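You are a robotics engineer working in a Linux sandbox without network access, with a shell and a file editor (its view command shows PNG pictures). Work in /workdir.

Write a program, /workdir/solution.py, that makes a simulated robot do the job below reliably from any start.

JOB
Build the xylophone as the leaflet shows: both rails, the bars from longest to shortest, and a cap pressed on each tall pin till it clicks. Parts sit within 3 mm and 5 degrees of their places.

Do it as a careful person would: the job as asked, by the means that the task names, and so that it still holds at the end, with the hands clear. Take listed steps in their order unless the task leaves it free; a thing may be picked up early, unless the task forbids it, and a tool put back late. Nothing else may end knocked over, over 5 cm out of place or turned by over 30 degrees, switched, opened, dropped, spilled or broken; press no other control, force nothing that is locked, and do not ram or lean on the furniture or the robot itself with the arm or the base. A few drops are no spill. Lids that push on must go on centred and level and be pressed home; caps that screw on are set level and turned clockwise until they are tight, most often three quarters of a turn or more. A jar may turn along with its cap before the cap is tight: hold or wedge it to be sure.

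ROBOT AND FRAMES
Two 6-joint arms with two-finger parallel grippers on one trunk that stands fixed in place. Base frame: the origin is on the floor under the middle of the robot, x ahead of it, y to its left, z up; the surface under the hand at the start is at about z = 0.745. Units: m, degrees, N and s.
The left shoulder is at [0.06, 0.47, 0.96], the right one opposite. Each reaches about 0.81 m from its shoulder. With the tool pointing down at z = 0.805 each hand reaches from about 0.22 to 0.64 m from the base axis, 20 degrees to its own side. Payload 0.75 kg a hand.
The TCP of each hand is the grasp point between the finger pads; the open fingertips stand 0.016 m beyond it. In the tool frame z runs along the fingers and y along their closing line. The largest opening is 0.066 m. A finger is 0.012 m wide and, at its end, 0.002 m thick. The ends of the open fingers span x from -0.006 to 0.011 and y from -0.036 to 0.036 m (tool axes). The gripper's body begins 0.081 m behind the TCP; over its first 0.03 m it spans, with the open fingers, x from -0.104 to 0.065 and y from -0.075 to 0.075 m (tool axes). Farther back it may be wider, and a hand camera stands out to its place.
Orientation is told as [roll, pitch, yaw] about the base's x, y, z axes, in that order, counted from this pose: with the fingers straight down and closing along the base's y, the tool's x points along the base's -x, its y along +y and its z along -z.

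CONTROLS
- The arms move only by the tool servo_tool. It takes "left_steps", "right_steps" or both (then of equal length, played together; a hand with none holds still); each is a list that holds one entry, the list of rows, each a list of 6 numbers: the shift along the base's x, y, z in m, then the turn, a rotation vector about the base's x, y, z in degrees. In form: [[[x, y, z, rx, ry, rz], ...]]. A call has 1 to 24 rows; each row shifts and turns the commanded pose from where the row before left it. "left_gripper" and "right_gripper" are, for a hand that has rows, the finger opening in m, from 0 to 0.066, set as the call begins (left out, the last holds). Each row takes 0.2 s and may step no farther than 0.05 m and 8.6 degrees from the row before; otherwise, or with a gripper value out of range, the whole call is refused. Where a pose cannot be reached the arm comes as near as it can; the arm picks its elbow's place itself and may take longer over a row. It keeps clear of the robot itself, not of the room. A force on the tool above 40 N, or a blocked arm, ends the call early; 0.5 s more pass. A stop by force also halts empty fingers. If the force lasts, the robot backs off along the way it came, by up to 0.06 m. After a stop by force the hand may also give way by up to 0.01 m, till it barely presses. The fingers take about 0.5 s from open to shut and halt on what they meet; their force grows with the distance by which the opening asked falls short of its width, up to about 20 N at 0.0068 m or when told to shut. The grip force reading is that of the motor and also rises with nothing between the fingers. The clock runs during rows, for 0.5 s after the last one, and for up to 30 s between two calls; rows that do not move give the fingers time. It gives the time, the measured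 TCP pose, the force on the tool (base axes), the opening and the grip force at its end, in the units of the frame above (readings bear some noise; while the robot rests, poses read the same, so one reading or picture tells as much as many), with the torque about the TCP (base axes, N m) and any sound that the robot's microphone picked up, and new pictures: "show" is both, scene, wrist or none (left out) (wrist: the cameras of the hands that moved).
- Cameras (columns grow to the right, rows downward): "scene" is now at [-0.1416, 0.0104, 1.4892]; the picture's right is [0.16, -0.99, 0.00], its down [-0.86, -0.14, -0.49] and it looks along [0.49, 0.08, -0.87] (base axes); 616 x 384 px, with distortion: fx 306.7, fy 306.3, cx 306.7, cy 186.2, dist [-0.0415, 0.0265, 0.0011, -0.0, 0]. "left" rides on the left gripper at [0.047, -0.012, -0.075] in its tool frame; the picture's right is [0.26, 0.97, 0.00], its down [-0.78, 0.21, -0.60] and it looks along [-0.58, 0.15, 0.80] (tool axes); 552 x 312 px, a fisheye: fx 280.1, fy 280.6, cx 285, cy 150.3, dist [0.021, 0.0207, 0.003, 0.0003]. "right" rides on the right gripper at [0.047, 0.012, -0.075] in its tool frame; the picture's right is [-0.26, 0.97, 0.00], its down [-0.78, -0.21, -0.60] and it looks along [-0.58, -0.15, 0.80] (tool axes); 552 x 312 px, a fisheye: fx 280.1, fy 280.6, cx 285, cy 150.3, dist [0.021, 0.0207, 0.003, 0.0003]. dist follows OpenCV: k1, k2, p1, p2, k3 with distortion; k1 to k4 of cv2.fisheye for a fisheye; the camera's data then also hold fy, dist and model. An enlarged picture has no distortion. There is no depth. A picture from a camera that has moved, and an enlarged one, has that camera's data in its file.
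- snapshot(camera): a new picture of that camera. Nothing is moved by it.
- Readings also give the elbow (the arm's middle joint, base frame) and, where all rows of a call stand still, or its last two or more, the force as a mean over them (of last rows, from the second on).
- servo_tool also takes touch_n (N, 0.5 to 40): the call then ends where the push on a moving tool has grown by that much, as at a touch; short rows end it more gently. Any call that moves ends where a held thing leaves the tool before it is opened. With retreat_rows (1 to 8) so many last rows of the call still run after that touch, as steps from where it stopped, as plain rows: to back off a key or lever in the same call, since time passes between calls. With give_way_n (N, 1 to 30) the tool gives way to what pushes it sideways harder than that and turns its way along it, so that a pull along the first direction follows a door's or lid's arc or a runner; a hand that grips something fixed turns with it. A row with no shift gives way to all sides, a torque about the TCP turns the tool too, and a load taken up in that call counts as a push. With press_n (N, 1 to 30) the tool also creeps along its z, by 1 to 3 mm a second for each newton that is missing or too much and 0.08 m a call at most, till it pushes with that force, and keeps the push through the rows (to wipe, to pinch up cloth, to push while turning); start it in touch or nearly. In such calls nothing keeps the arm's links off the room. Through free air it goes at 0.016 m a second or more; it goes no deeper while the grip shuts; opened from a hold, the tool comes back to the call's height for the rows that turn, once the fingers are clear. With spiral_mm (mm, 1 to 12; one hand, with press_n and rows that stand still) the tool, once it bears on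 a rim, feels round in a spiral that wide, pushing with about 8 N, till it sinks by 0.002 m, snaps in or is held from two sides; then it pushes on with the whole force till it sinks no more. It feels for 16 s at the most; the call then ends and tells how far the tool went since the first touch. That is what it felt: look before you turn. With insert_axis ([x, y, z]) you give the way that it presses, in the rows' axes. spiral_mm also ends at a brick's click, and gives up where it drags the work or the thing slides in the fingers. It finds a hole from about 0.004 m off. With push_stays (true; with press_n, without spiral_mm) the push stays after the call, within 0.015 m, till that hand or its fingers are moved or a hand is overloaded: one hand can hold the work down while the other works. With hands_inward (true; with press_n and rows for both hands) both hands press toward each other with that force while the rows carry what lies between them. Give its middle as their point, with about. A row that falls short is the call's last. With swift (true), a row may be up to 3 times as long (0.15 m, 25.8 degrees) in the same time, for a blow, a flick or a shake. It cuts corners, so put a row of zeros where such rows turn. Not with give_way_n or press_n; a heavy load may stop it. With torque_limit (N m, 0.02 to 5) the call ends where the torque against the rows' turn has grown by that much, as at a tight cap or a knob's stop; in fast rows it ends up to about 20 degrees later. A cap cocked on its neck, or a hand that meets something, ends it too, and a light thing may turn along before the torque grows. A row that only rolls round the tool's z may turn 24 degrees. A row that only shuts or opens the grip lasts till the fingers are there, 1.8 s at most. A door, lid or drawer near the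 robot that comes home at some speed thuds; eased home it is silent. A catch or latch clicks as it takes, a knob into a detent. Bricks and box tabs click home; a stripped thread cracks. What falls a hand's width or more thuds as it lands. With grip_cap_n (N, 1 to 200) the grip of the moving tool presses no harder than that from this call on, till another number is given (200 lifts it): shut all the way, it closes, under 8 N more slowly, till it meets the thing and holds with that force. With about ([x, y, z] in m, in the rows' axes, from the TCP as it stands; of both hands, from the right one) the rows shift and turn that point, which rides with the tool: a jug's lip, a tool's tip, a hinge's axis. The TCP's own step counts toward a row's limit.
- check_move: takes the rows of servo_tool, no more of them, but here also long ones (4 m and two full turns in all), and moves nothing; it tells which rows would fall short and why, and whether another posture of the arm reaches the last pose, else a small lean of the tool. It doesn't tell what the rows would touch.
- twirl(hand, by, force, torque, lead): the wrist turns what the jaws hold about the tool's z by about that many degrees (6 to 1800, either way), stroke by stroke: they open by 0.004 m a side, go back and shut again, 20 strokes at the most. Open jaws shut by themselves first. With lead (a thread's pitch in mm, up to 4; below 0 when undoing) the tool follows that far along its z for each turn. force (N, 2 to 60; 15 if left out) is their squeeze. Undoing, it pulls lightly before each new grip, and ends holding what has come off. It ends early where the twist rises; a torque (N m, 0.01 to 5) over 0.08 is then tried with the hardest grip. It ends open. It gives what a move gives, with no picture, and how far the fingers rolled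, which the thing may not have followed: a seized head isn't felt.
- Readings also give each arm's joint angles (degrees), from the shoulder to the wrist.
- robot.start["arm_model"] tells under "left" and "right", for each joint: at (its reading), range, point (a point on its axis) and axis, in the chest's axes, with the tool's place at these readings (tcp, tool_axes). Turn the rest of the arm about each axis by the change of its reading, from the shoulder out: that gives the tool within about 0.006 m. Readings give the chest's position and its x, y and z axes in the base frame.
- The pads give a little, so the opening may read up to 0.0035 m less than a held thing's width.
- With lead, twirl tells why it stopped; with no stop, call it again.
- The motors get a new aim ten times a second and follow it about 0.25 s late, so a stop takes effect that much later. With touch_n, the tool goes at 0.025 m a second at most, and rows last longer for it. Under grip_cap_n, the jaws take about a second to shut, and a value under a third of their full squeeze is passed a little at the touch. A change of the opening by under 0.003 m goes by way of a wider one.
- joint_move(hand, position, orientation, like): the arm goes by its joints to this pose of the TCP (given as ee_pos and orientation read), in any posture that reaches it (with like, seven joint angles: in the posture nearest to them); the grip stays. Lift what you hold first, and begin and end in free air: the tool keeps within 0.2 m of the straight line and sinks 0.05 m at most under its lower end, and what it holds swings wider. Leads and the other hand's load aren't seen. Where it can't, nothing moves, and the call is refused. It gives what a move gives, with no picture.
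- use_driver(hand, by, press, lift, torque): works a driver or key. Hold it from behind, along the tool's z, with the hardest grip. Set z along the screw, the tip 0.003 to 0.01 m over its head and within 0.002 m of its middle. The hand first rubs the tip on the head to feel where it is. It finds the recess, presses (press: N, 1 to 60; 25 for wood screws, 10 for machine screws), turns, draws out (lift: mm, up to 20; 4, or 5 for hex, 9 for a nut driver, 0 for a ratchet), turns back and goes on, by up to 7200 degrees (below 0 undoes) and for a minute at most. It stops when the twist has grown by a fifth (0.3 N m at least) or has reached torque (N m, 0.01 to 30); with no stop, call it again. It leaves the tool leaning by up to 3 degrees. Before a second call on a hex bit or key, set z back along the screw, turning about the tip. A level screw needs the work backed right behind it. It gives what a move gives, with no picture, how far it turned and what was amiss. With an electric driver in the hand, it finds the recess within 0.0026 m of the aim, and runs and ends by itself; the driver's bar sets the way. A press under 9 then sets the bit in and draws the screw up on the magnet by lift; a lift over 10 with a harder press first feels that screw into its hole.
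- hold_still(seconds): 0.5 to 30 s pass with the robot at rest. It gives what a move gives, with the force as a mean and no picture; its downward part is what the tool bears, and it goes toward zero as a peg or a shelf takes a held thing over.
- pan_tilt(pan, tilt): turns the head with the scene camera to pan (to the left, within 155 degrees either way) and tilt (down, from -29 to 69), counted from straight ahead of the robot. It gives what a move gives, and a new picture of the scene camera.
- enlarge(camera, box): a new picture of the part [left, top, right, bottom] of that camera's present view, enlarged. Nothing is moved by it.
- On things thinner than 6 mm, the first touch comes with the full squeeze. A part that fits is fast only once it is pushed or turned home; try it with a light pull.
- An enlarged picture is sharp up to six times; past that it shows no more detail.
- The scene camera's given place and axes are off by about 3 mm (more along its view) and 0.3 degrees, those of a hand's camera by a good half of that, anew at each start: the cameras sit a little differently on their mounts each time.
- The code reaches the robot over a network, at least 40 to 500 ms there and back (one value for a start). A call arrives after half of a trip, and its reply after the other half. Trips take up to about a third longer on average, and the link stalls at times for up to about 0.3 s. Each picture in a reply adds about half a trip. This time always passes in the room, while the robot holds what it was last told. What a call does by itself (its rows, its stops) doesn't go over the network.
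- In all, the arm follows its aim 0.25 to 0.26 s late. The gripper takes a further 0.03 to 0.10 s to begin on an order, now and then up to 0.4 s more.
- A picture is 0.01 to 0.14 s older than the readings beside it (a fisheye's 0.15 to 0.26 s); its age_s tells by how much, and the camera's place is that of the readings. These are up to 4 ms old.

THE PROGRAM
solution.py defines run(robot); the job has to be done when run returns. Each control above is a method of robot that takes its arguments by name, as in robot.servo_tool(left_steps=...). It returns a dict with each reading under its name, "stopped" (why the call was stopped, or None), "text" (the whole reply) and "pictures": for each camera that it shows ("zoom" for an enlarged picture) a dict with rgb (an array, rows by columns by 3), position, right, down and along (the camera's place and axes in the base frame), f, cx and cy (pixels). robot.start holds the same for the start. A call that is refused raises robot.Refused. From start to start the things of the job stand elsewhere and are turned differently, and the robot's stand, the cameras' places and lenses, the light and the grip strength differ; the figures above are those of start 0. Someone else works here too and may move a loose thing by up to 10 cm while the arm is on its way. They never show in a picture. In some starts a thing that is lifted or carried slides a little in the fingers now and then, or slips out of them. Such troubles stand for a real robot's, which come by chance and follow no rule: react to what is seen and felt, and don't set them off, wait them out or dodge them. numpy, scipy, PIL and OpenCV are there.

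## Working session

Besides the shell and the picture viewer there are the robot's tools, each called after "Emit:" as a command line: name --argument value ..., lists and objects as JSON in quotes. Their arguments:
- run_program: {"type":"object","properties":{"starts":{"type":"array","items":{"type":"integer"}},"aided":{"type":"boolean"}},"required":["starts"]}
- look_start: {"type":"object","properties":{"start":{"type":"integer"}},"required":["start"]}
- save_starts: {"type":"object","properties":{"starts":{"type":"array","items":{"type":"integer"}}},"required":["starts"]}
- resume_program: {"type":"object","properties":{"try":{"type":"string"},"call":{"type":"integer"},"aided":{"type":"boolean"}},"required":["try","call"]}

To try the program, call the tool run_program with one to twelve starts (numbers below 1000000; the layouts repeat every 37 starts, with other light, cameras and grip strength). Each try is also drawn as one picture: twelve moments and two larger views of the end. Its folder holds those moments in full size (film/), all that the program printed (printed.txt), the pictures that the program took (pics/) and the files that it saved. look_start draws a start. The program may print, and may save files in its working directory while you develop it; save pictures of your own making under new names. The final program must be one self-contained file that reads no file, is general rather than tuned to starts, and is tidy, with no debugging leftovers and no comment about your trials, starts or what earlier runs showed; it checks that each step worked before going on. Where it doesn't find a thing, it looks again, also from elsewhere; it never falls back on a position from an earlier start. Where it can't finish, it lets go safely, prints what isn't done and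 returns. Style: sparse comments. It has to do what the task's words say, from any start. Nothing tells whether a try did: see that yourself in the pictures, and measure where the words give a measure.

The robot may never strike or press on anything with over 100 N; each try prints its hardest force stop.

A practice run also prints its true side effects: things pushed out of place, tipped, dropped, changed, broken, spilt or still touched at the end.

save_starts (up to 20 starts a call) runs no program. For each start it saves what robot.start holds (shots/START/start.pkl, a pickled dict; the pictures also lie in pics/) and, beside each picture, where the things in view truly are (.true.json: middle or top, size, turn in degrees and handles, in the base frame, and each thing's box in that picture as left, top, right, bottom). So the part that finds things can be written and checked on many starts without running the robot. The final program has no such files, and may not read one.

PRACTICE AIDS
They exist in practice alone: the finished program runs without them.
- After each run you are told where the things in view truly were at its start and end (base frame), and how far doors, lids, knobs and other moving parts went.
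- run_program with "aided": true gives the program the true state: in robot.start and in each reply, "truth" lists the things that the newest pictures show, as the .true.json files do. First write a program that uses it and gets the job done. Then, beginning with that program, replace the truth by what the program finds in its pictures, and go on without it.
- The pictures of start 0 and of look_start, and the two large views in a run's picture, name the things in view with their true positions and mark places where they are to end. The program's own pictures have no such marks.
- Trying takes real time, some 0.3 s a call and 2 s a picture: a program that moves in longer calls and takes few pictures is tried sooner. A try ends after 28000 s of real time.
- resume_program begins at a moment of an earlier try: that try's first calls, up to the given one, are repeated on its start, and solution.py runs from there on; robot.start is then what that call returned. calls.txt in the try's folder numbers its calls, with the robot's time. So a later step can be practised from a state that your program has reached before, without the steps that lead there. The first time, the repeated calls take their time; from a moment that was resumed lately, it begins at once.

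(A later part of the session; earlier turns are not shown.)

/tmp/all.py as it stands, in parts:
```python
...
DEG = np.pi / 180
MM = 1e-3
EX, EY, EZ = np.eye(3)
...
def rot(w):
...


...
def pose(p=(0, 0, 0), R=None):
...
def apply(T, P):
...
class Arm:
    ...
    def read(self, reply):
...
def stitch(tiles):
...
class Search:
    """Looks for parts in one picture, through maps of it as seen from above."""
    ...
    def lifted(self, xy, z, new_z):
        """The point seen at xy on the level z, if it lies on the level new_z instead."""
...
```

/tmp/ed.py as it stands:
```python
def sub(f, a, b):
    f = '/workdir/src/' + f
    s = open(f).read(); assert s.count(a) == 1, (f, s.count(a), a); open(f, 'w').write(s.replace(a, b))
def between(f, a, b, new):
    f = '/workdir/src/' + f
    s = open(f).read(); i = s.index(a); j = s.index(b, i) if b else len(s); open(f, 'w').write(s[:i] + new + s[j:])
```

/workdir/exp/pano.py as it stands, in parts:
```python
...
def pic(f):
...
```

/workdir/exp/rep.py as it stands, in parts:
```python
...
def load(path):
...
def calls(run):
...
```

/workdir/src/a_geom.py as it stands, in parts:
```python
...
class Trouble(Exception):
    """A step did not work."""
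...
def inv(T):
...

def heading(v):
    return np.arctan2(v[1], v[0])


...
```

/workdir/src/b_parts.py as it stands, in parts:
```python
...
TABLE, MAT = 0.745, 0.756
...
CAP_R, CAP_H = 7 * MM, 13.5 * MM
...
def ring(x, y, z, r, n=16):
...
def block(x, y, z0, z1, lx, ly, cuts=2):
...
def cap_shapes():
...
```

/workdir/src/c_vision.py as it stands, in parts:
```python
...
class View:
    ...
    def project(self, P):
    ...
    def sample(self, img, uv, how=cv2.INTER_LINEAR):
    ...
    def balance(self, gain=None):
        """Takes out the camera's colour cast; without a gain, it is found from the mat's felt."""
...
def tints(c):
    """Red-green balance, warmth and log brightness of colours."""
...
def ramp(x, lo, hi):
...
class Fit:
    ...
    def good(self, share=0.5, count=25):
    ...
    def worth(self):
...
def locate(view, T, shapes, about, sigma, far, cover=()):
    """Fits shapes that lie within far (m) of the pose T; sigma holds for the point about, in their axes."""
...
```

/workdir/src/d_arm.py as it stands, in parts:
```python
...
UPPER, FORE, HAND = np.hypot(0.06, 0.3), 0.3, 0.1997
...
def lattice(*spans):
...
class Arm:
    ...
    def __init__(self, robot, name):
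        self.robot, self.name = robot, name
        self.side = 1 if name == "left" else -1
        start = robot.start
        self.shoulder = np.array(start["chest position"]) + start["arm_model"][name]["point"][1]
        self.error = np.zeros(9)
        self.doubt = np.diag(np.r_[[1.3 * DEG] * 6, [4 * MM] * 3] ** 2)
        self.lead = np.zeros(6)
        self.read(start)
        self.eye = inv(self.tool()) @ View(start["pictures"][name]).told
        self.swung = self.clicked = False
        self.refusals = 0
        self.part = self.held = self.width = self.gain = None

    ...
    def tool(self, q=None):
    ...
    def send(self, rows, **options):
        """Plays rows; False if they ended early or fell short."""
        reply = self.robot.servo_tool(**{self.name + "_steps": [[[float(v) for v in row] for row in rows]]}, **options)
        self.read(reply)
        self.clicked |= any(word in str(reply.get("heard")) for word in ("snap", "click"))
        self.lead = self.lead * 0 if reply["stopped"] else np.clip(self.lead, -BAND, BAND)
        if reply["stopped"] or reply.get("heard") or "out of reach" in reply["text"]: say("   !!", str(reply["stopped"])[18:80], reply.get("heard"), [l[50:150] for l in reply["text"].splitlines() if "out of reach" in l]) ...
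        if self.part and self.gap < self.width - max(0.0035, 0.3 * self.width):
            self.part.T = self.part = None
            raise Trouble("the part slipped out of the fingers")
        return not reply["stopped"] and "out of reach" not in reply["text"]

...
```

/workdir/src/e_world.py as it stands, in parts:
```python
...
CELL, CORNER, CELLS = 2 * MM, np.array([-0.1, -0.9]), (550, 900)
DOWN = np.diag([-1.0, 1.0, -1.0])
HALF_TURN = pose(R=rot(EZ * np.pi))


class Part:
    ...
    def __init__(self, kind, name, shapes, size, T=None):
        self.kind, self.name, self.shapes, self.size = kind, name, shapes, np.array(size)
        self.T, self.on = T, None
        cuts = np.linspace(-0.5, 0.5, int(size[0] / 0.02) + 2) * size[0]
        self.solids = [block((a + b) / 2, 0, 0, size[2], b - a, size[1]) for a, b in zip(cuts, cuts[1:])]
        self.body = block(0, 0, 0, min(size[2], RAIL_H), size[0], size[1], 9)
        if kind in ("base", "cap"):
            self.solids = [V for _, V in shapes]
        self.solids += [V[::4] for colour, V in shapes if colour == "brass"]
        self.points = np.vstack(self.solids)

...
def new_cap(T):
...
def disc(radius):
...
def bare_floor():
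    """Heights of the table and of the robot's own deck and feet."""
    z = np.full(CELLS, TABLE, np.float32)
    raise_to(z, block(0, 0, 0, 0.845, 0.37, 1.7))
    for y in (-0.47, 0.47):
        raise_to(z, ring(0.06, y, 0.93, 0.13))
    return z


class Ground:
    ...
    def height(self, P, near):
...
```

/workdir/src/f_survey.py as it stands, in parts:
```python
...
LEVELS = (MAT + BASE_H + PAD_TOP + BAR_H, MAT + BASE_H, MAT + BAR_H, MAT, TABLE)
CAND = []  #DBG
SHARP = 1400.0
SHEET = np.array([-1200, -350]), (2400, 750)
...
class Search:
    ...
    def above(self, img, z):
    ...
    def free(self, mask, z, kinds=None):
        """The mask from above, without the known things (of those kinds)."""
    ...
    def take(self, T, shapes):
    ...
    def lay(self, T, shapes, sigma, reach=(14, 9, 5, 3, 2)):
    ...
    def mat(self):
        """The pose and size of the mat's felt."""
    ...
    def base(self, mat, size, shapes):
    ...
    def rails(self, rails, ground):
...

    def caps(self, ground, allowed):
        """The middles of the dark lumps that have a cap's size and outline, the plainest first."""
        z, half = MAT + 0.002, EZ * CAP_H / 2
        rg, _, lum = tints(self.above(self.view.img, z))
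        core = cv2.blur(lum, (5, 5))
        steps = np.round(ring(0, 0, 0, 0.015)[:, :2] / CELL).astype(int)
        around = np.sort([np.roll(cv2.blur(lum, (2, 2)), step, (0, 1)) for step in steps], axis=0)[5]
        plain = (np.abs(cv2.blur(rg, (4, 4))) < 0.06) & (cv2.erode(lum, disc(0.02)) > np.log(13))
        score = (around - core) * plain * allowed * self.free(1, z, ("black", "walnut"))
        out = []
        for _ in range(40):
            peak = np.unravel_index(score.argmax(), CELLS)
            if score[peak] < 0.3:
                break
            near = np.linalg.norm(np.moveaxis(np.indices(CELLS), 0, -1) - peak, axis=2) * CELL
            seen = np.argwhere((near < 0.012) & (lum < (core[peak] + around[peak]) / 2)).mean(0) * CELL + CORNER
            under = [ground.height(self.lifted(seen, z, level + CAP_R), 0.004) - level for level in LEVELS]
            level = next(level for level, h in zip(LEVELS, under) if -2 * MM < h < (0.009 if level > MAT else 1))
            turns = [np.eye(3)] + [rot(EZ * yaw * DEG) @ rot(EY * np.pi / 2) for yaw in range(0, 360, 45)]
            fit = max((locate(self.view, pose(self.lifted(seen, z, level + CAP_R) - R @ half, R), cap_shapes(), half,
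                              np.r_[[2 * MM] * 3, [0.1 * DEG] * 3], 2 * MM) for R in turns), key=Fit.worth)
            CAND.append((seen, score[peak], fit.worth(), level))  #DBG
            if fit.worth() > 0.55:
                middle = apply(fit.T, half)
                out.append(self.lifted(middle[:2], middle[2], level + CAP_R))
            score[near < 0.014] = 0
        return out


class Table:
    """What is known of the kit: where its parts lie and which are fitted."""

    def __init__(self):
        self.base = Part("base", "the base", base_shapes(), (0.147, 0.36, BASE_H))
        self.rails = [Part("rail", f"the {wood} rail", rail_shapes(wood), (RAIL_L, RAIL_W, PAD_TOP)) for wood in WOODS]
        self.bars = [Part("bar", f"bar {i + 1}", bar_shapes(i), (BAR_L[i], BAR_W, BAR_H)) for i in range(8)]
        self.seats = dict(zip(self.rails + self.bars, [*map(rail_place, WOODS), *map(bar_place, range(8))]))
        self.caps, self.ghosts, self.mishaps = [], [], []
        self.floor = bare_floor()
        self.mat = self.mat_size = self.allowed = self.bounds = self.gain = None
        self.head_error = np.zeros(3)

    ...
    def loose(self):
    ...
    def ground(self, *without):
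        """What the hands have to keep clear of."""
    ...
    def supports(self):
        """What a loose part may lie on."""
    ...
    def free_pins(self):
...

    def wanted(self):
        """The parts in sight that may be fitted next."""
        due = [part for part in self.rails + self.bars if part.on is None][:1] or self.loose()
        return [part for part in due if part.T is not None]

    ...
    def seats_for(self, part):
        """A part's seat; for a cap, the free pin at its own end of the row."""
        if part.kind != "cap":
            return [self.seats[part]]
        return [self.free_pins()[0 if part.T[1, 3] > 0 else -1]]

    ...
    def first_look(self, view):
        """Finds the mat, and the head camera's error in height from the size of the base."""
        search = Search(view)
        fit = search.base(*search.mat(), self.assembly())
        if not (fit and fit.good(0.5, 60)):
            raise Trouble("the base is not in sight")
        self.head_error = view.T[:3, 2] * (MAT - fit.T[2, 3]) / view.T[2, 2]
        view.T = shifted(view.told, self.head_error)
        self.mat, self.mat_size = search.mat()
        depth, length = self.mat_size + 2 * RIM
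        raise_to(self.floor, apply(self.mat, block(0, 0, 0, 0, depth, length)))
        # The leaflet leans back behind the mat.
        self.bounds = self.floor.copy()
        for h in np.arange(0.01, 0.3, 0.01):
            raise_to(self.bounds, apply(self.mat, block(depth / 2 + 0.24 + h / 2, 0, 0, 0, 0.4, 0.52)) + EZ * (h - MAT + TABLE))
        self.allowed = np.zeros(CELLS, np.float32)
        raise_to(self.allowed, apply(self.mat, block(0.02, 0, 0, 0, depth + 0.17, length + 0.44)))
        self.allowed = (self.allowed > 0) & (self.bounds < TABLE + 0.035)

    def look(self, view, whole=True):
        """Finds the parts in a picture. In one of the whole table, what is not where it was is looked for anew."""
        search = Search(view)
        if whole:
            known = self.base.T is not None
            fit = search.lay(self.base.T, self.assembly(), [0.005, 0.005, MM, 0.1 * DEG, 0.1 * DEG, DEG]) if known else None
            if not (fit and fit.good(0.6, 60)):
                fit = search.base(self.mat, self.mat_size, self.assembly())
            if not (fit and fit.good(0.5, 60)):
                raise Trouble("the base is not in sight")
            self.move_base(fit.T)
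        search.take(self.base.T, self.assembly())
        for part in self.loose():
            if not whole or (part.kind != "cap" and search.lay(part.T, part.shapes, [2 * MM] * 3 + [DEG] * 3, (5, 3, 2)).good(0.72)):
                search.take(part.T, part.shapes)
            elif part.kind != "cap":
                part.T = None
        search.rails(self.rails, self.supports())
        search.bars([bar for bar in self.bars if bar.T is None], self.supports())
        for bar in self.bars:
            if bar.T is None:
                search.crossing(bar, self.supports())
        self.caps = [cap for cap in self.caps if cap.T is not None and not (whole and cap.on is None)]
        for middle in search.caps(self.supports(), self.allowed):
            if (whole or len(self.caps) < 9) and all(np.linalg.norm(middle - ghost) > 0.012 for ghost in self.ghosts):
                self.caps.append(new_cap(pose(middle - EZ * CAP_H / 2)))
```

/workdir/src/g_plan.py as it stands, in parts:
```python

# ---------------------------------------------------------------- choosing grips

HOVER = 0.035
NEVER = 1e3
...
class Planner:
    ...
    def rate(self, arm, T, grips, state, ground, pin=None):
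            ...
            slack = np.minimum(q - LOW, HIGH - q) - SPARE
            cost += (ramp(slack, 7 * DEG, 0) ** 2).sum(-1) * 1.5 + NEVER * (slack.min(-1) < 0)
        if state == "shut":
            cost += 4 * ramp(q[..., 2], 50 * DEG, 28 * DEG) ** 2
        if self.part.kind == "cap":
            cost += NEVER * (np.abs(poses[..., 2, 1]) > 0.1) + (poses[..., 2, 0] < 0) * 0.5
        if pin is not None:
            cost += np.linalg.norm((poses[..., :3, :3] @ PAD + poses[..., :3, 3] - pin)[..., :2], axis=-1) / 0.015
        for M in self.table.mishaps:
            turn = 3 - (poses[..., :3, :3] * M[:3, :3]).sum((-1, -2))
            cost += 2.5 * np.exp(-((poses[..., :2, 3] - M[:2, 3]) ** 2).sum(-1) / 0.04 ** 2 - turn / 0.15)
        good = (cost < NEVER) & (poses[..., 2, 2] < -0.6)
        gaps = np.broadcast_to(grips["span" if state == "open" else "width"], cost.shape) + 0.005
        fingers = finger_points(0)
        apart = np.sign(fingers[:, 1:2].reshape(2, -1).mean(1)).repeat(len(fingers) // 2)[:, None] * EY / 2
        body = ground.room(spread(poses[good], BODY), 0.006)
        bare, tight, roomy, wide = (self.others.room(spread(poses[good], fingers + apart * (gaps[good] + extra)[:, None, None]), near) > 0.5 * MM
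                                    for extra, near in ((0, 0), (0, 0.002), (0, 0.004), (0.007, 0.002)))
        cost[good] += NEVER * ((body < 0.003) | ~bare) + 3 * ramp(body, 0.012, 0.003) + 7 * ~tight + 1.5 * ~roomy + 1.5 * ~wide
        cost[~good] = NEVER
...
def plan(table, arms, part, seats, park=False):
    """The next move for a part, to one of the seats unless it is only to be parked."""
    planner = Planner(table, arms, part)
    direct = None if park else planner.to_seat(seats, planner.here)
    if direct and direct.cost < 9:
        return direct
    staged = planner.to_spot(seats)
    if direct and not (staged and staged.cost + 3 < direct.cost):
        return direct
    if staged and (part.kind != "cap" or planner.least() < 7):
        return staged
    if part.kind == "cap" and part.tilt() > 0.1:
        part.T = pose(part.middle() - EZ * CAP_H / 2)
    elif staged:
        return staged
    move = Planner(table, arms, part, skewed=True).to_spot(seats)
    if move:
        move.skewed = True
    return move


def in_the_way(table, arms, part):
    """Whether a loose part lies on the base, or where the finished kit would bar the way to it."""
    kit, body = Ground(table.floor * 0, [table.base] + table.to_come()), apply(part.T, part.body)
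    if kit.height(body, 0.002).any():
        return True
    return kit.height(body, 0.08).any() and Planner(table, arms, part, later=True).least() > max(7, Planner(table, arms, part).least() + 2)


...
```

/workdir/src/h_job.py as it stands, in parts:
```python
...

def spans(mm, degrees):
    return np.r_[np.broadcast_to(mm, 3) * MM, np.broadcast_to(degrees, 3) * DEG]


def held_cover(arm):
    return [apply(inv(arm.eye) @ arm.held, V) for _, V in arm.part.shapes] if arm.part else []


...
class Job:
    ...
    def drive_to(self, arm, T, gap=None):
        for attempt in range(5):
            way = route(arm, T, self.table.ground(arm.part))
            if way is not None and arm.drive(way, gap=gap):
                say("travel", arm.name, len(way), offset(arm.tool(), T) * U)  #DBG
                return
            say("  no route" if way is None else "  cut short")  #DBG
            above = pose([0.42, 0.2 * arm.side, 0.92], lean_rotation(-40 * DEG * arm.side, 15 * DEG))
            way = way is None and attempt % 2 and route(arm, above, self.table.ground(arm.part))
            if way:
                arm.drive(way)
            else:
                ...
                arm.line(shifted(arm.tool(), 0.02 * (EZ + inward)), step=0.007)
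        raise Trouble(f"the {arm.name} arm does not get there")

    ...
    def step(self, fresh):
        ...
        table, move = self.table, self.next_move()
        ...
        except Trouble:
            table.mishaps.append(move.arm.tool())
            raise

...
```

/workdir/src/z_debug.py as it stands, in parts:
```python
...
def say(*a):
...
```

View /tmp/m.png

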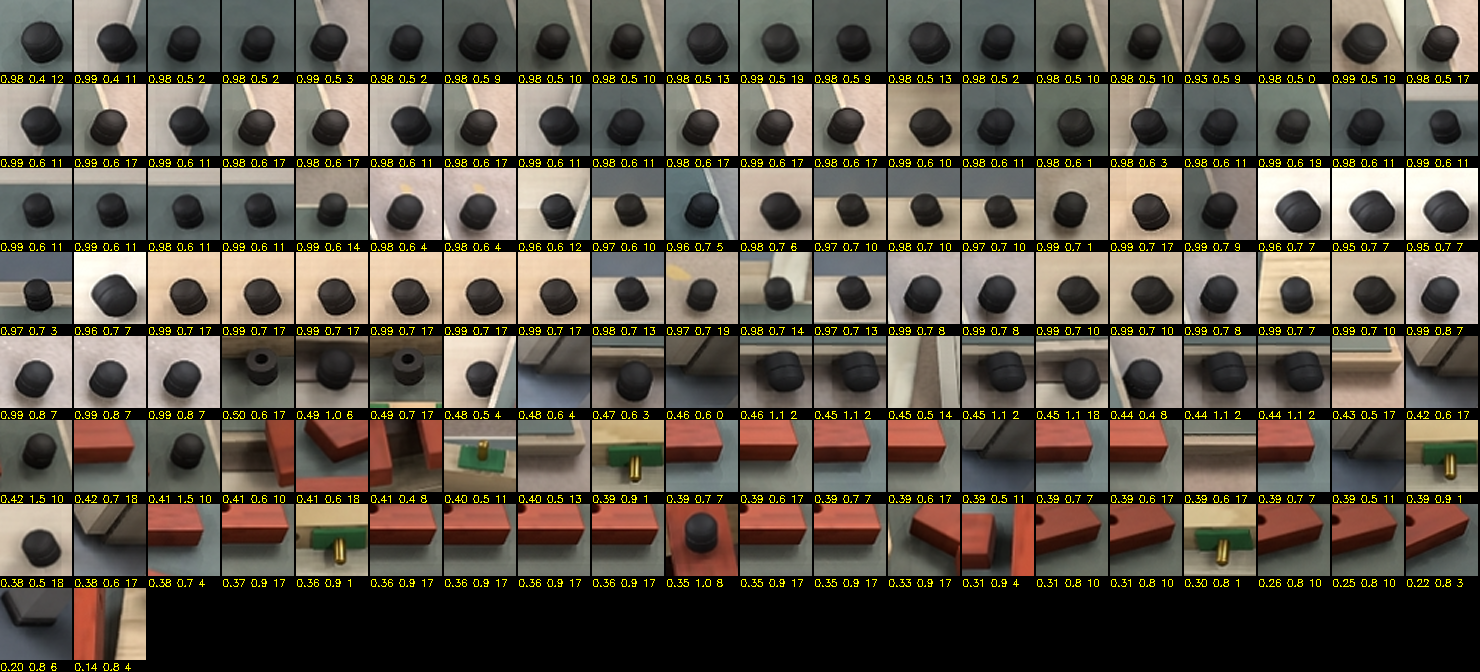

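```bash
cd /workdir; cat exp/pano.py | head -30; cat > exp/capt2.py <<'E'
exec(open('/workdir/exp/rep.py').read())
import time
D=pickle.load(open('/tmp/capt%s.pkl'%sys.argv[1],'rb')); out=[]
keys=sorted({(d[0],d[1]) for d in D})
half=EZ*CAP_H/2
turns = [np.eye(3)] + [rot(EZ * yaw * DEG) @ rot(EY * np.pi / 2) for yaw in range(0, 180, 45)]
for r,c in keys:
    P,_=calls(r); v=stitch([pic(P[c+i]) for i in range(1,9)]); v.balance(); S=Search(v); t=time.time()
    for d in [d for d in D if d[:2]==(r,c) and (d[4]>0.3 or d[3]>0.7)]:
        seen,level=d[2],d[5]; z=MAT+0.002
        mid=S.lifted(seen,z,level+CAP_R); ws=[]
        f0=locate(v,pose(mid-half),cap_shapes(),half,np.r_[[4*MM]*3,[0.1*DEG]*3],5*MM)
        ws.append(f0.worth()); m=apply(f0.T,half); m=S.lifted(m[:2],m[2],level+CAP_R)
        fits=[locate(v,pose(m-R@half,R),cap_shapes(),half,np.r_[[3*MM]*3,[0.1*DEG]*3],3*MM) for R in turns]
        fit=max(fits,key=Fit.worth); ws.append(fit.worth())
        out.append(d+(ws,apply(fit.T,half)))
    print(r,c,time.time()-t,flush=True)
pickle.dump(out,open('/tmp/captb%s.pkl'%sys.argv[1],'wb'))
E
export OMP_NUM_THREADS=1; (timeout 500 python3 exp/capt2.py 0 > /tmp/o0 2>&1 & timeout 500 python3 exp/capt2.py 1 > /tmp/o1 2>&1; wait); tail -3 /tmp/o0
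cat > /tmp/v.py <<'E'
import pickle, numpy as np, cv2
D=pickle.load(open('/tmp/captb0.pkl','rb'))+pickle.load(open('/tmp/captb1.pkl','rb'))
W=np.array([d[7][1] for d in D]); print(np.histogram(W,np.arange(0,1.01,.05))[0])
sel=sorted([d for d in D if 0.36<d[7][1]<0.8],key=lambda d:d[7][1])
print(len(sel))
tiles=[]
for d in sel[-200:]:
    im=cv2.resize(d[6],(72,72),interpolation=cv2.INTER_CUBIC); im=np.pad(im,((0,12),(0,2),(0,0)))
    cv2.putText(im,'%.2f %.1f %s'%(d[7][1],d[3],d[0].split('start')[1]),(0,82),0,0.33,(255,255,0),1); tiles.append(im)
n=20
while len(tiles)%n: tiles.append(tiles[0]*0)
M=np.vstack([np.hstack(tiles[i:i+n]) for i in range(0,len(tiles),n)])
cv2.imwrite('/tmp/m.png',M[...,::-1])
E
python3 /tmp/v.py
```

```text
exec(open('/workdir/exp/dev.py').read())
import json,time,os,re
exec(open('/workdir/src/z_debug.py').read().split('class Counted')[0].replace('def draw','def _draw'))
def pic(f):
    d=json.load(open(f[:-4]+'.json')); d['rgb']=cv2.imread(f)[...,::-1].copy(); return d
def panos(run):
    out=[]
    for f in sorted(glob.glob(run+'/pics/*_scene.png')):
        k=int(os.path.basename(f).split('_')[0]); fs=[f'{run}/pics/{k+i:03d}_zoom.png' for i in range(1,9)]
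        if k and all(map(os.path.exists,fs)): out.append((k,fs))
    return out
def truth(s):
    seen={}
    for c in ['scene','left','right']:
        for t in json.load(open(f'/workdir/shots/{s%37}/pics/000_{c}.true.json'))['things']: seen[(t['name'],tuple(t['centre']))]=t
    return list(seen.values())
runs/031_start7 226 2.835587739944458
runs/031_start8 121 2.46121883392334
runs/031_start8 577 3.0356476306915283
[  1   2  13  18  33  51  44  36  23  13  11   2  12  11  11  13   7  14
  13 327]
119
```

View /tmp/m.png

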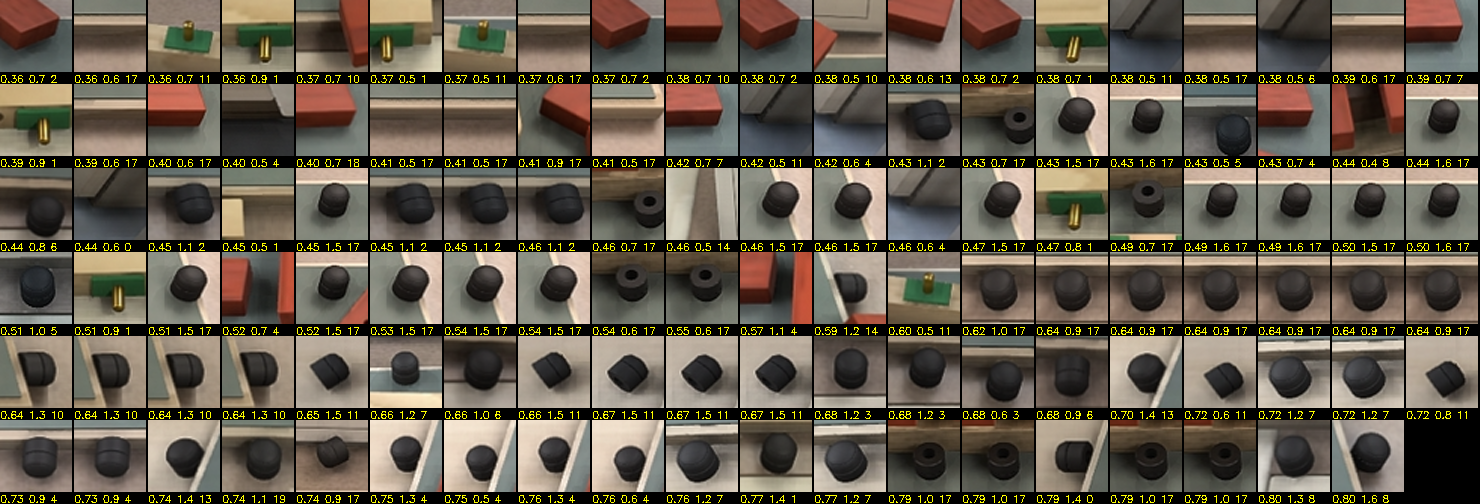

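```bash
cd /workdir; grep -h '!!' runs/0[23]*/log.txt | sed -E 's/[0-9.]+/#/g' | cut -c1-110 | sort | uniq -c | sort -rn | head -20; grep -n -B32 -A12 'does not click' runs/028_start1/log.txt | cut -c1-170 | head -90; grep -c 'does not click' runs/0[23]*/log.txt | grep -v ':0'
```

```text
     66    !!  snap []
     65    !!  None ["rm can: row # (row #: the arm would meet the robot's body; short by # m and # degrees)"]
     19    !! stopped in row # (left hand): it sank and bears again, or is held from two sides; the commanded pose is 
     19    !! None snap []
     13    !! stopped in row # (right hand): it sank and bears again, or is held from two sides; the commanded pose is
      5    !! right hand): it sank and bears again, or is held from two side None []
      4    !! stopped in row # (right hand): the force on the tool passed its limit at # N (the readings are from afte
      2    !! None None ['right hand out of reach, approached as far as the arm can: row # (row #: joint # at its en']
      1    !! stopped in row # (left hand): the held thing left the tool; the commanded pose is now the measured one N
      1    !! right hand): the force on the tool passed its limit at # N (t None []
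      1    !! left hand): the held thing left the tool; the commanded pose i None []
      1    !! left hand): the force on the tool passed its limit at # N (th pop []
      1    !! left hand): the force on the tool passed its limit at # N (th None []
      1    !! left hand): it sank and bears again, or is held from two sides snap []
      1    !! None pop []
      1    !! (right hand): the held thing left the tool; the commanded pose None []
      1    !! (right hand): the force on the tool passed its limit at # N ( None []
      1    !! (left hand): the held thing left the tool; the commanded pose  None []
      1    !! (left hand): the force on the tool passed its limit at # N (t pop []
      1    !! (left hand): the force on the tool passed its limit at # N (t None []
624-base 0.72 309 0.50 bra:0.36 gre:0.00 map:0.19 red:0.83 wal:0.69 woo:0.70 [1.7 0.9 -0.0 0.2 -0.1 -0.2]
625-  pic 135 base
626-  misses [15.0 0.7 18.7]
627-held 0.68 27 0.46 bla:0.68 [-0.5 -0.1 0.0 -0.0 0.0 0.0] gap 13.00
628-  pin 0.72 13 0.46 [-0.2 -0.0 0.0 -0.0 0.0 -0.0]
629-  pic 136 pin
630-  hover 0.44 [0.2 0.4 11.6]
631-  hover 0.50 [0.2 0.4 11.6]
632-  thread [0.9 -0.4 6.9]
633-  stir [-5.0 -0.4 5.2] [-4.1 -4.8 0.4]
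634-  base others 0.63 0.63
635-base 0.67 290 0.50 bra:0.20 gre:0.00 hol:0.90 map:0.53 red:0.76 wal:0.71 woo:0.50 [-0.5 -0.1 -0.1 0.1 -0.0 -0.1]
636-  pic 137 base
637-  misses [-4.7 -0.7 5.3]
638-  pic 138 no click
639-base 0.70 301 0.52 bra:0.32 gre:0.00 map:0.31 red:0.81 wal:0.92 woo:0.33 [0.5 0.3 -0.5 -0.0 -0.0 0.1]
640-  pic 139 base
641-  misses [10.9 -1.7 16.4]
642-held 0.47 19 0.25 bla:0.47 [-0.4 0.3 0.0 0.0 0.0 0.0] gap 13.00
643-  pin 0.68 13 0.71 [-0.6 -0.2 -0.0 0.0 0.0 -0.0]
644-  pic 140 pin
645-  hover 2.02 [-0.3 -2.0 11.7]
646-  hover 2.81 [1.6 2.3 11.7]
647-  thread [0.1 -0.4 1.0]
648-  press 10 [-0.9 0.3 -0.5] [-0.5 1.1 11.9]
649-  press 14 [-1.0 0.3 -0.7] [0.8 0.8 15.2]
650-  press 18 [-2.5 1.3 -0.3] [19.0 17.7 11.2]
651-  press 22 [-2.6 1.1 -0.8] [-7.8 -4.5 21.7]
652-  press 26 [-2.6 1.0 -1.0] [-3.5 -0.9 25.7]
653-   !! right hand): the force on the tool passed its limit at 40 N (t None []
654-  press 30 [-2.5 1.3 0.2] [-2.4 -1.8 0.5]
655-  pic 141 no click
656:TROUBLE a cap does not click home
657-travel right 47 [0.7 0.7 0.3 -0.2 0.1 0.0]
658-  put down [0.3 0.2 0.5 -0.0 -0.2 0.2]
659-travel right 30 [-2.1 0.7 -2.6 0.5 0.3 -0.0]
660-survey 6 loose; 8 caps []
661-  pic 142 survey
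662-MOVE a cap left from 0.521,0.548,0.745 t0 to seat u-2 z10 l30 c0 gap26 call632 t1076
663-travel left 13 [0.4 0.8 -1.3 0.2 -0.1 0.0]
664-orient 0.99 79 [-2.9 -1.3 -4.3 0.1 0.6 -0.2] True
665-  cap [98.2] tilt 0.00 level 745.00 -0.26
666-sight a cap 1.00 46 0.27 bla:1.00 [-2.2 0.7 -0.3 -0.0 -0.0 -0.0]
667-  pic 143 sight a cap
668-  at grip 1.24 [0.4 1.0 0.7 -0.1 0.1 0.0]
runs/020_start0/log.txt:1
runs/027_start19/log.txt:1
runs/028_start1/log.txt:1
```

```bash
cd /workdir; sed -n 600,626p runs/028_start1/log.txt | cut -c1-170;  grep -n -B28 -A3 'does not click' runs/027_start19/log.txt | cut -c1-150; python3 exp/crop.py 3 028_start1/d136.jpg 028_start1/d138.jpg 028_start1/d140.jpg 028_start1/d141.jpg 028_start1/d139.jpg 028_start1/d137.jpg
```

```text
held 0.91 32 0.49 bla:0.91 [-0.2 0.1 0.1 -0.0 0.1 0.0] gap 12.50
  pin 0.53 9 0.53 [0.2 0.3 0.0 -0.0 0.0 0.0]
  pic 130 pin
  hover 2.25 [0.5 1.6 15.0]
  hover 1.46 [0.3 0.4 8.2]
  thread [-0.3 -0.4 2.3]
  press 10 [-1.5 -0.7 -0.1] [-3.7 -5.0 7.7]
   !!  snap []
  press 14 [-1.5 -0.2 -0.9] [11.1 13.6 12.3]
check 0.81 39 bla:0.81 [0.5 1.0 0.0]
  pic 131 check
  base shift 3.29
MOVE a cap right from 0.335,-0.182,0.745 t0 to seat u-2 z9 l42 c4 gap19 call566 t984
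travel right 13 [-3.7 1.6 0.5 -0.0 -0.8 -0.1]
orient 0.88 58 [-0.5 0.9 1.7 0.1 0.2 -0.6] False
  pic 132 orient
  cap [82.5 51.9 50.9 50.6] tilt 0.00 level 745.00 1.60
sight a cap 0.85 41 0.37 bla:0.85 [2.1 0.2 -0.3 0.0 0.0 0.0]
  pic 133 sight a cap
  at grip 1.92 [-1.2 -0.5 -1.4 0.2 -0.0 -0.4]
  gripped 12.80 [-0.9 1.1 -1.2 -0.2 -0.0 -0.1]
held 0.59 24 0.45 bla:0.59 [1.0 0.6 0.0 -0.0 0.0 0.0] gap 12.80
  pic 134 held
travel right 39 [-1.6 -0.4 -1.9 0.1 -0.3 0.1]
base 0.72 309 0.50 bra:0.36 gre:0.00 map:0.19 red:0.83 wal:0.69 woo:0.70 [1.7 0.9 -0.0 0.2 -0.1 -0.2]
  pic 135 base
  misses [15.0 0.7 18.7]
633-  press 13 [-0.7 0.2 -0.8] [1.8 1.0 6.3]
634-  press 16 [-1.0 0.5 -0.8] [4.2 -2.0 7.9]
635-  press 20 [-0.8 0.4 -1.0] [3.1 0.0 10.5]
636-  press 24 [-0.5 0.6 -1.1] [4.5 -3.1 15.4]
637-  press 28 [-0.8 1.2 -1.3] [9.1 -6.3 18.6]
638-  pic 132 no click
639-base 0.68 230 0.47 bla:0.60 bra:0.41 gre:0.00 hol:0.84 map:0.27 red:0.72 wal:0.25 woo:0.73 [1.1 1.2 -0.4 0.0 0.0 0.1] sd [0.5 0.3 0.5 0.2]
640-  pic 133 base
641-  misses [16.8 -5.1 24.0]
642-  searched for the held part
643-held 0.81 26 0.40 bla:0.81 [0.3 0.0 0.2 -0.0 10.2 0.1] gap 12.40
644-  pin 0.00 0 9.00 [0.0 0.0 -0.0 0.0 0.0 -0.0]
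645-  pic 134 pin
646-  hover 0.77 [-0.1 -0.4 13.2]
647-  hover 0.57 [-0.0 0.4 10.3]
648-  thread [1.7 -0.9 5.1]
649-   !! stopped in row 2 (left hand): it sank and bears again, or is held from two sides; the commanded pose is now the measured one None []
650-  felt [-1.3 -0.9 0.1] [0.2 0.3 1.0]
651-  press 9 [0.4 -1.0 -0.1] [0.3 -1.4 -1.5]
652-  press 13 [0.1 -0.0 -0.3] [2.7 -2.2 9.3]
653-  press 16 [-0.3 0.1 -0.5] [3.2 0.4 11.8]
654-  press 20 [0.2 -0.0 -0.6] [2.8 -2.8 15.7]
655-  press 24 [-0.3 0.3 -0.6] [3.1 0.5 20.1]
656-  press 28 [-0.1 0.4 -0.8] [6.5 -4.6 21.8]
657-  pic 135 no click
658-base 0.60 190 0.55 bla:1.00 bra:0.38 hol:0.82 map:0.38 red:0.62 wal:0.00 woo:0.73 [-0.1 0.6 -0.1 0.0 -0.0 0.2] sd [0.5 0.4 0.6 0.2]
659-  pic 136 base
660-  misses [17.3 -2.6 22.4]
661:TROUBLE a cap does not click home
662-travel left 13 [-1.6 -3.6 3.2 0.4 -0.3 0.2]
663-  put down [0.7 0.1 -0.4 0.2 -0.0 0.1]
664-travel left 30 [-1.9 1.0 -0.6 -0.2 0.2 -0.2]
```

View /tmp/m.png

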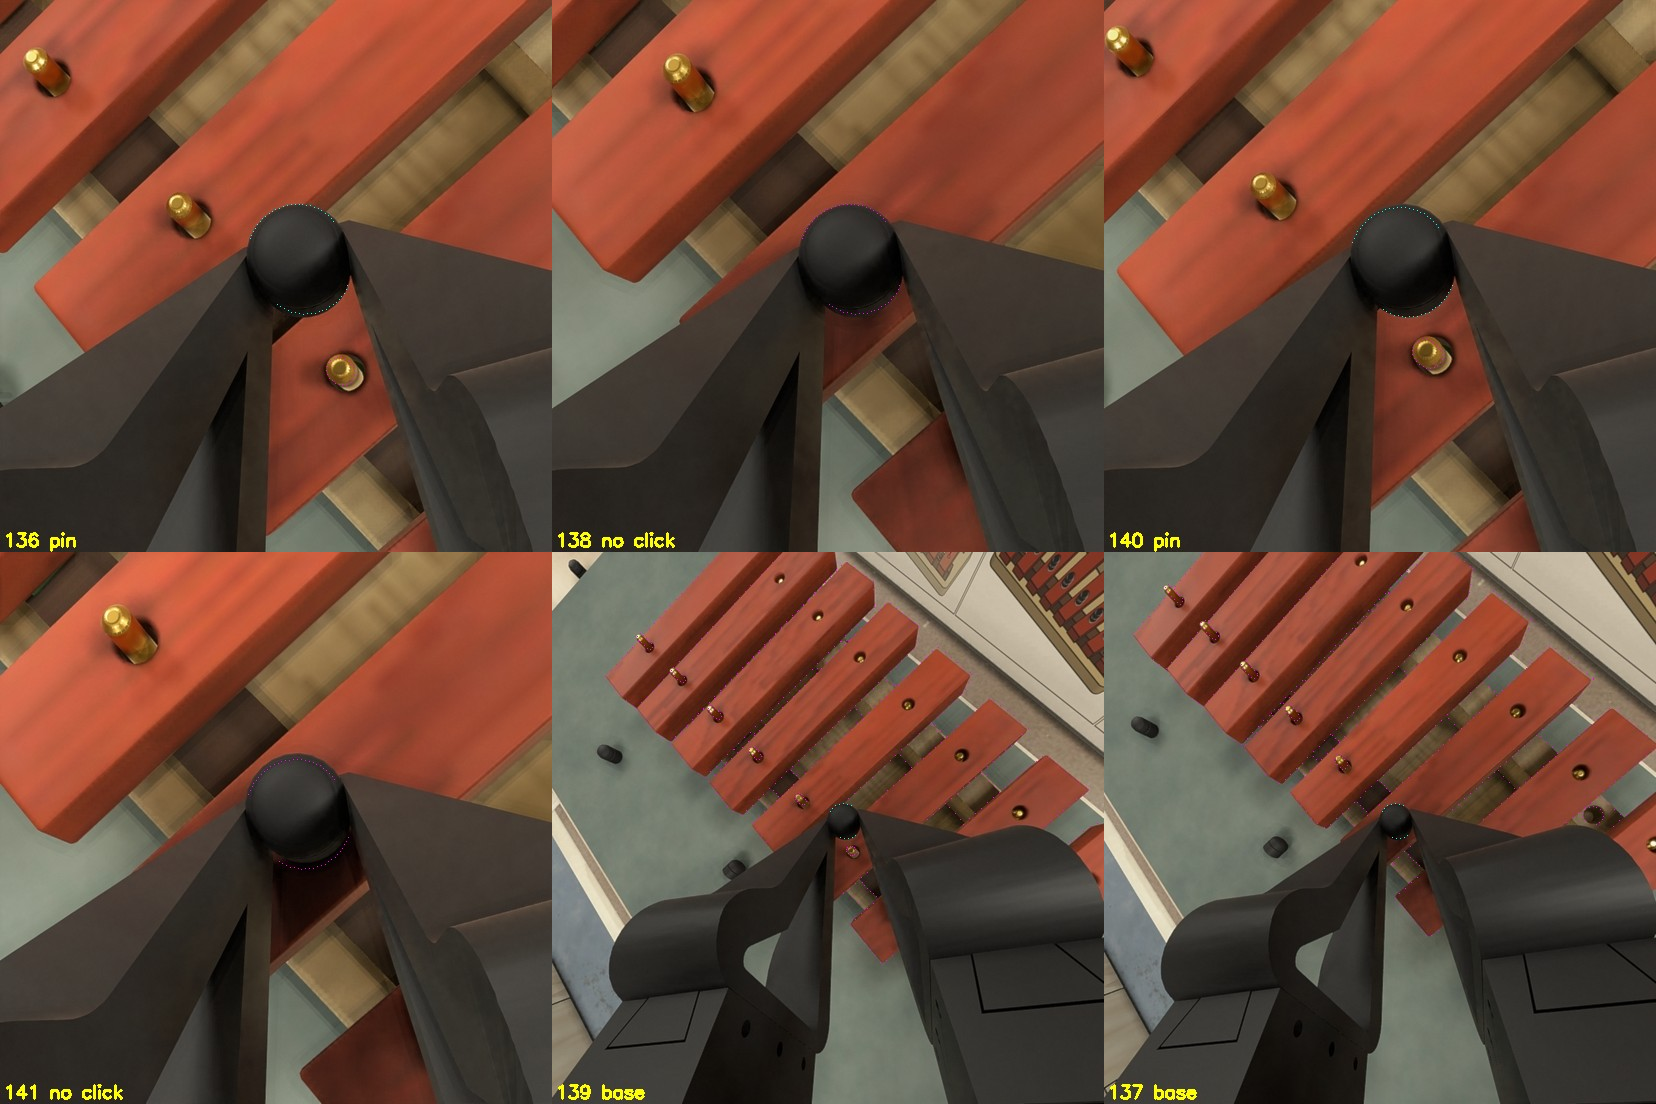

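```bash
cd /workdir; cat > /tmp/e.py <<'E'
exec(open('/workdir/exp/ed.py').read())
F='src/f_survey.py'
between(F,'    def caps(self, ground, allowed):','class Table:','''    def caps(self, ground, allowed):
        """Dark lumps with a cap's size and outline, the plainest first: how plain each is, and its middle."""
        z, half = MAT + 0.002, EZ * CAP_H / 2
        rg, _, lum = tints(self.above(self.view.img, z))
        core = cv2.blur(lum, (5, 5))
        steps = np.round(ring(0, 0, 0, 0.015)[:, :2] / CELL).astype(int)
        around = np.sort([np.roll(cv2.blur(lum, (2, 2)), step, (0, 1)) for step in steps], axis=0)[5]
        grey = (np.abs(cv2.blur(rg, (4, 4))) < 0.06) & (cv2.erode(lum, disc(0.02)) > np.log(13))
        score = (around - core) * grey * allowed * self.free(1, z, ("black", "walnut"))
        turns = [np.eye(3)] + [rot(EZ * yaw * DEG) @ rot(EY * np.pi / 2) for yaw in range(0, 360, 45)]
        out = []
        while len(out) < 32 and score.max() > 0.35:
            peak = np.unravel_index(score.argmax(), CELLS)
            dark = np.argwhere(lum < (core[peak] + around[peak]) / 2)
            seen = dark[np.linalg.norm(dark - peak, axis=1) * CELL < 0.012].mean(0) * CELL + CORNER
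            under = [ground.height(self.lifted(seen, z, level + CAP_R), 0.004) - level for level in LEVELS]
            level = next(level for level, h in zip(LEVELS, under) if -2 * MM < h < (0.009 if level > MAT else 1))
            fits = []
            for R, far in product(turns, (2, 5)):
                if not any(fit.worth() > 0.8 or (len(fits) > 5 and score[peak] < 0.55) for fit in fits):
                    T = pose(self.lifted(seen, z, level + CAP_R) - R @ half, R)
                    fits.append(locate(self.view, T, cap_shapes(), half, spans(far, 0.1), far * MM))
            fit = max(fits, key=Fit.worth)
            middle = apply(fit.T, half)
            out.append((fit.worth() + min(score[peak], 1.6) / 4, self.lifted(middle[:2], middle[2], level + CAP_R)))
            cv2.circle(score, (int(peak[1]), int(peak[0])), 7, 0, -1)
        return sorted(out, key=lambda lump: -lump[0])

    def covered(self, bar):
        """Whether a bar's place is still red all over, as when another one has fallen on it."""
        inner = self.view.project(apply(bar.T, lattice((-55, 55), (-8, 8), (4, 8))))
        return np.mean(tints(self.view.sample(self.view.img, inner[None]))[0] > 0.18) > 0.9


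''')
sub(F,'CAND = []  #DBG\n','')
between(F,'        for part in self.loose():\n            if not whole or','        search.rails(','''        for part in self.loose():
            if whole and (part.kind == "cap" or not search.lay(part.T, part.shapes, spans(2, 1), (5, 3, 2)).good(0.72)):
                part.T = part.T if part.kind == "bar" and part.sure and search.covered(part) else None
            if part.T is not None:
                search.take(part.T, part.shapes)
''')
between(F,'        self.caps = [cap for cap in self.caps if cap.T is not None and not','\n\n# ---------------------------------------------------------------- choosing' if False else None,'') if False else None
s=open(F).read(); i=s.index('        self.caps = [cap for cap in self.caps if cap.T is not None and not')
s=s[:i]+'''        self.caps = [cap for cap in self.caps if cap.T is not None]
        for plainness, middle in search.caps(self.supports(), self.allowed):
            taken = self.ghosts + [cap.middle() for cap in self.caps]
            if plainness > (0.68 if len(self.caps) < 8 else 0.95) and all(np.linalg.norm((middle - p)[:2]) > 0.011 for p in taken):
                say("  lump", plainness, middle / MM) if plainness < 0.95 else None  #DBG
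                self.caps.append(new_cap(pose(middle - EZ * CAP_H / 2)))
'''
open(F,'w').write(s)
sub(F,'self.caps, self.ghosts, self.mishaps = [], [], []','self.caps, self.ghosts = [], []')
sub(F,'''    def wanted(self):''','''    def pin_under(self, part):
        """The free pin that a cap stands on, if any."""
        at = apply(inv(self.base.T), part.middle())
        return [T for T in self.free_pins() if part.kind == "cap" and np.linalg.norm(at - apply(T, EZ * CAP_H / 2)) < 0.006]

    def wanted(self):''')
sub(F,'return [self.free_pins()[0 if part.T[1, 3] > 0 else -1]]','return self.pin_under(part) or [self.free_pins()[0 if part.T[1, 3] > 0 else -1]]')
sub(F,'self.mat = self.mat_size = self.allowed = self.bounds = self.gain = None','self.mat = self.mat_size = self.allowed = self.bounds = self.gain = self.head = None')
sub(F,'        self.mat, self.mat_size = search.mat()\n','        self.head = view.T[:3, 3]\n        self.mat, self.mat_size = search.mat()\n')
H='src/h_job.py'
between(H,'def spans(mm, degrees):','def held_cover','')
sub('src/a_geom.py','def heading(v):','''def spans(mm, degrees):
    return np.r_[np.broadcast_to(mm, 3) * MM, np.broadcast_to(degrees, 3) * DEG]


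def heading(v):''')
G='src/g_plan.py'
between(G,'        for M in self.table.mishaps:','        good = (cost < NEVER)','''        wrist = poses[..., :3, 3] - HAND * poses[..., :3, 2]
        cost += 8 * ramp(np.hypot(np.maximum(wrist[..., 0] - DECK[0], 0), wrist[..., 2] - DECK[1]), 0.1, 0.07)
        for M, weight in arm.mishaps:
            turn = 3 - (poses[..., :3, :3] * M[:3, :3]).sum((-1, -2))
            cost += weight * np.exp(-((poses[..., :2, 3] - M[:2, 3]) ** 2).sum(-1) / 0.04 ** 2 - turn / 0.15)
''')
sub(G,'if direct and direct.cost < 9:','if direct and (direct.cost < 9 or table.pin_under(part)):')
sub(G,'if kit.height(body, 0.002).any():','if kit.height(body, 0.004).any():')
W='src/e_world.py'
sub(W,'DOWN = np.diag','# The front edge and the top of the deck that carries the arms.\nDECK = (0.185, 0.845)\nDOWN = np.diag')
sub(W,'block(0, 0, 0, 0.845, 0.37, 1.7)','block(0, 0, 0, DECK[1], 2 * DECK[0], 1.7)')
sub(W,'HALF_TURN = pose(R=rot(EZ * np.pi))\n','')
sub(W,'        self.T, self.on = T, None\n','        self.T, self.on, self.sure, self.looks = T, None, False, 0\n')
A='src/d_arm.py'
sub(A,'        self.refusals = 0\n','        self.refusals, self.mishaps = 0, []\n')
sub(A,'''        self.clicked |= any(word in str(reply.get("heard")) for word in ("snap", "click"))''','''        heard = str(reply.get("heard"))
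        self.clicked = (self.clicked or "snap" in heard or "click" in heard) and "pop" not in heard''')
sub(H,'''        raise Trouble(f"the {arm.name} arm does not get there")''','''        arm.mishaps.append((T, 20))
        raise Trouble(f"the {arm.name} arm does not get there")''')
sub(H,'table.mishaps.append(move.arm.tool())','move.arm.mishaps.append((move.arm.tool(), 2.5))')
E
grep -n HALF_TURN src/*; python3 /tmp/e.py; sed -n '/def look(self, view, whole/,$p' src/f_survey.py
```

```text
src/e_world.py:7:HALF_TURN = pose(R=rot(EZ * np.pi))
    def look(self, view, whole=True):
        """Finds the parts in a picture. In one of the whole table, what is not where it was is looked for anew."""
        search = Search(view)
        if whole:
            known = self.base.T is not None
            fit = search.lay(self.base.T, self.assembly(), [0.005, 0.005, MM, 0.1 * DEG, 0.1 * DEG, DEG]) if known else None
            if not (fit and fit.good(0.6, 60)):
                fit = search.base(self.mat, self.mat_size, self.assembly())
            if not (fit and fit.good(0.5, 60)):
                raise Trouble("the base is not in sight")
            self.move_base(fit.T)
        search.take(self.base.T, self.assembly())
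        for part in self.loose():
            if not whole or (part.kind != "cap" and search.lay(part.T, part.shapes, [2 * MM] * 3 + [DEG] * 3, (5, 3, 2)).good(0.72)):
                search.take(part.T, part.shapes)
            elif part.kind != "cap":
                part.T = None
        search.rails(self.rails, self.supports())
        search.bars([bar for bar in self.bars if bar.T is None], self.supports())
        for bar in self.bars:
            if bar.T is None:
                search.crossing(bar, self.supports())
        self.caps = [cap for cap in self.caps if cap.T is not None and not (whole and cap.on is None)]
        for middle in search.caps(self.supports(), self.allowed):
            if (whole or len(self.caps) < 9) and all(np.linalg.norm(middle - ghost) > 0.012 for ghost in self.ghosts):
                self.caps.append(new_cap(pose(middle - EZ * CAP_H / 2)))Traceback (most recent call last):
  File "/tmp/e.py", line 3, in <module>
    between(F,'    def caps(self, ground, allowed):','class Table:','''    def caps(self, ground, allowed):
    ~~~~~~~^^^^^^^^^^^^^^^^^^^^^^^^^^^^^^^^^^^^^^^^^^^^^^^^^^^^^^^^^^^^^^^^^^^^^^^^^^^^^^^^^^^^^^^^^^^^^^^^
            """Dark lumps with a cap's size and outline, the plainest first: how plain each is, and its middle."""
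            ^^^^^^^^^^^^^^^^^^^^^^^^^^^^^^^^^^^^^^^^^^^^^^^^^^^^^^^^^^^^^^^^^^^^^^^^^^^^^^^^^^^^^^^^^^^^^^^^^^^^^^
    ...<31 lines>...
    
    
    ''')
    ^^^^
  File "<string>", line 6, in between
FileNotFoundError: [Errno 2] No such file or directory: '/workdir/src/src/f_survey.py'
```

```bash
cd /workdir; cat exp/ed.py; sed -i "s#'src/#'#g; s#open(F)#open('src/'+F)#; s#open(F,'w')#open('src/'+F,'w')#; /if False else None/d" /tmp/e.py; python3 /tmp/e.py; sed -n '/def look(self, view, whole/,$p' src/f_survey.py
```

```text
def sub(f, a, b):
    f = '/workdir/src/' + f
    s = open(f).read(); assert s.count(a) == 1, (f, s.count(a), a); open(f, 'w').write(s.replace(a, b))
def between(f, a, b, new):
    f = '/workdir/src/' + f
    s = open(f).read(); i = s.index(a); j = s.index(b, i) if b else len(s); open(f, 'w').write(s[:i] + new + s[j:])
    def look(self, view, whole=True):
        """Finds the parts in a picture. In one of the whole table, what is not where it was is looked for anew."""
        search = Search(view)
        if whole:
            known = self.base.T is not None
            fit = search.lay(self.base.T, self.assembly(), [0.005, 0.005, MM, 0.1 * DEG, 0.1 * DEG, DEG]) if known else None
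            if not (fit and fit.good(0.6, 60)):
                fit = search.base(self.mat, self.mat_size, self.assembly())
            if not (fit and fit.good(0.5, 60)):
                raise Trouble("the base is not in sight")
            self.move_base(fit.T)
        search.take(self.base.T, self.assembly())
        for part in self.loose():
            if whole and (part.kind == "cap" or not search.lay(part.T, part.shapes, spans(2, 1), (5, 3, 2)).good(0.72)):
                part.T = part.T if part.kind == "bar" and part.sure and search.covered(part) else None
            if part.T is not None:
                search.take(part.T, part.shapes)
        search.rails(self.rails, self.supports())
        search.bars([bar for bar in self.bars if bar.T is None], self.supports())
        for bar in self.bars:
            if bar.T is None:
                search.crossing(bar, self.supports())
        self.caps = [cap for cap in self.caps if cap.T is not None]
        for plainness, middle in search.caps(self.supports(), self.allowed):
            taken = self.ghosts + [cap.middle() for cap in self.caps]
            if plainness > (0.68 if len(self.caps) < 8 else 0.95) and all(np.linalg.norm((middle - p)[:2]) > 0.011 for p in taken):
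                say("  lump", plainness, middle / MM) if plainness < 0.95 else None  #DBG
                self.caps.append(new_cap(pose(middle - EZ * CAP_H / 2)))
```

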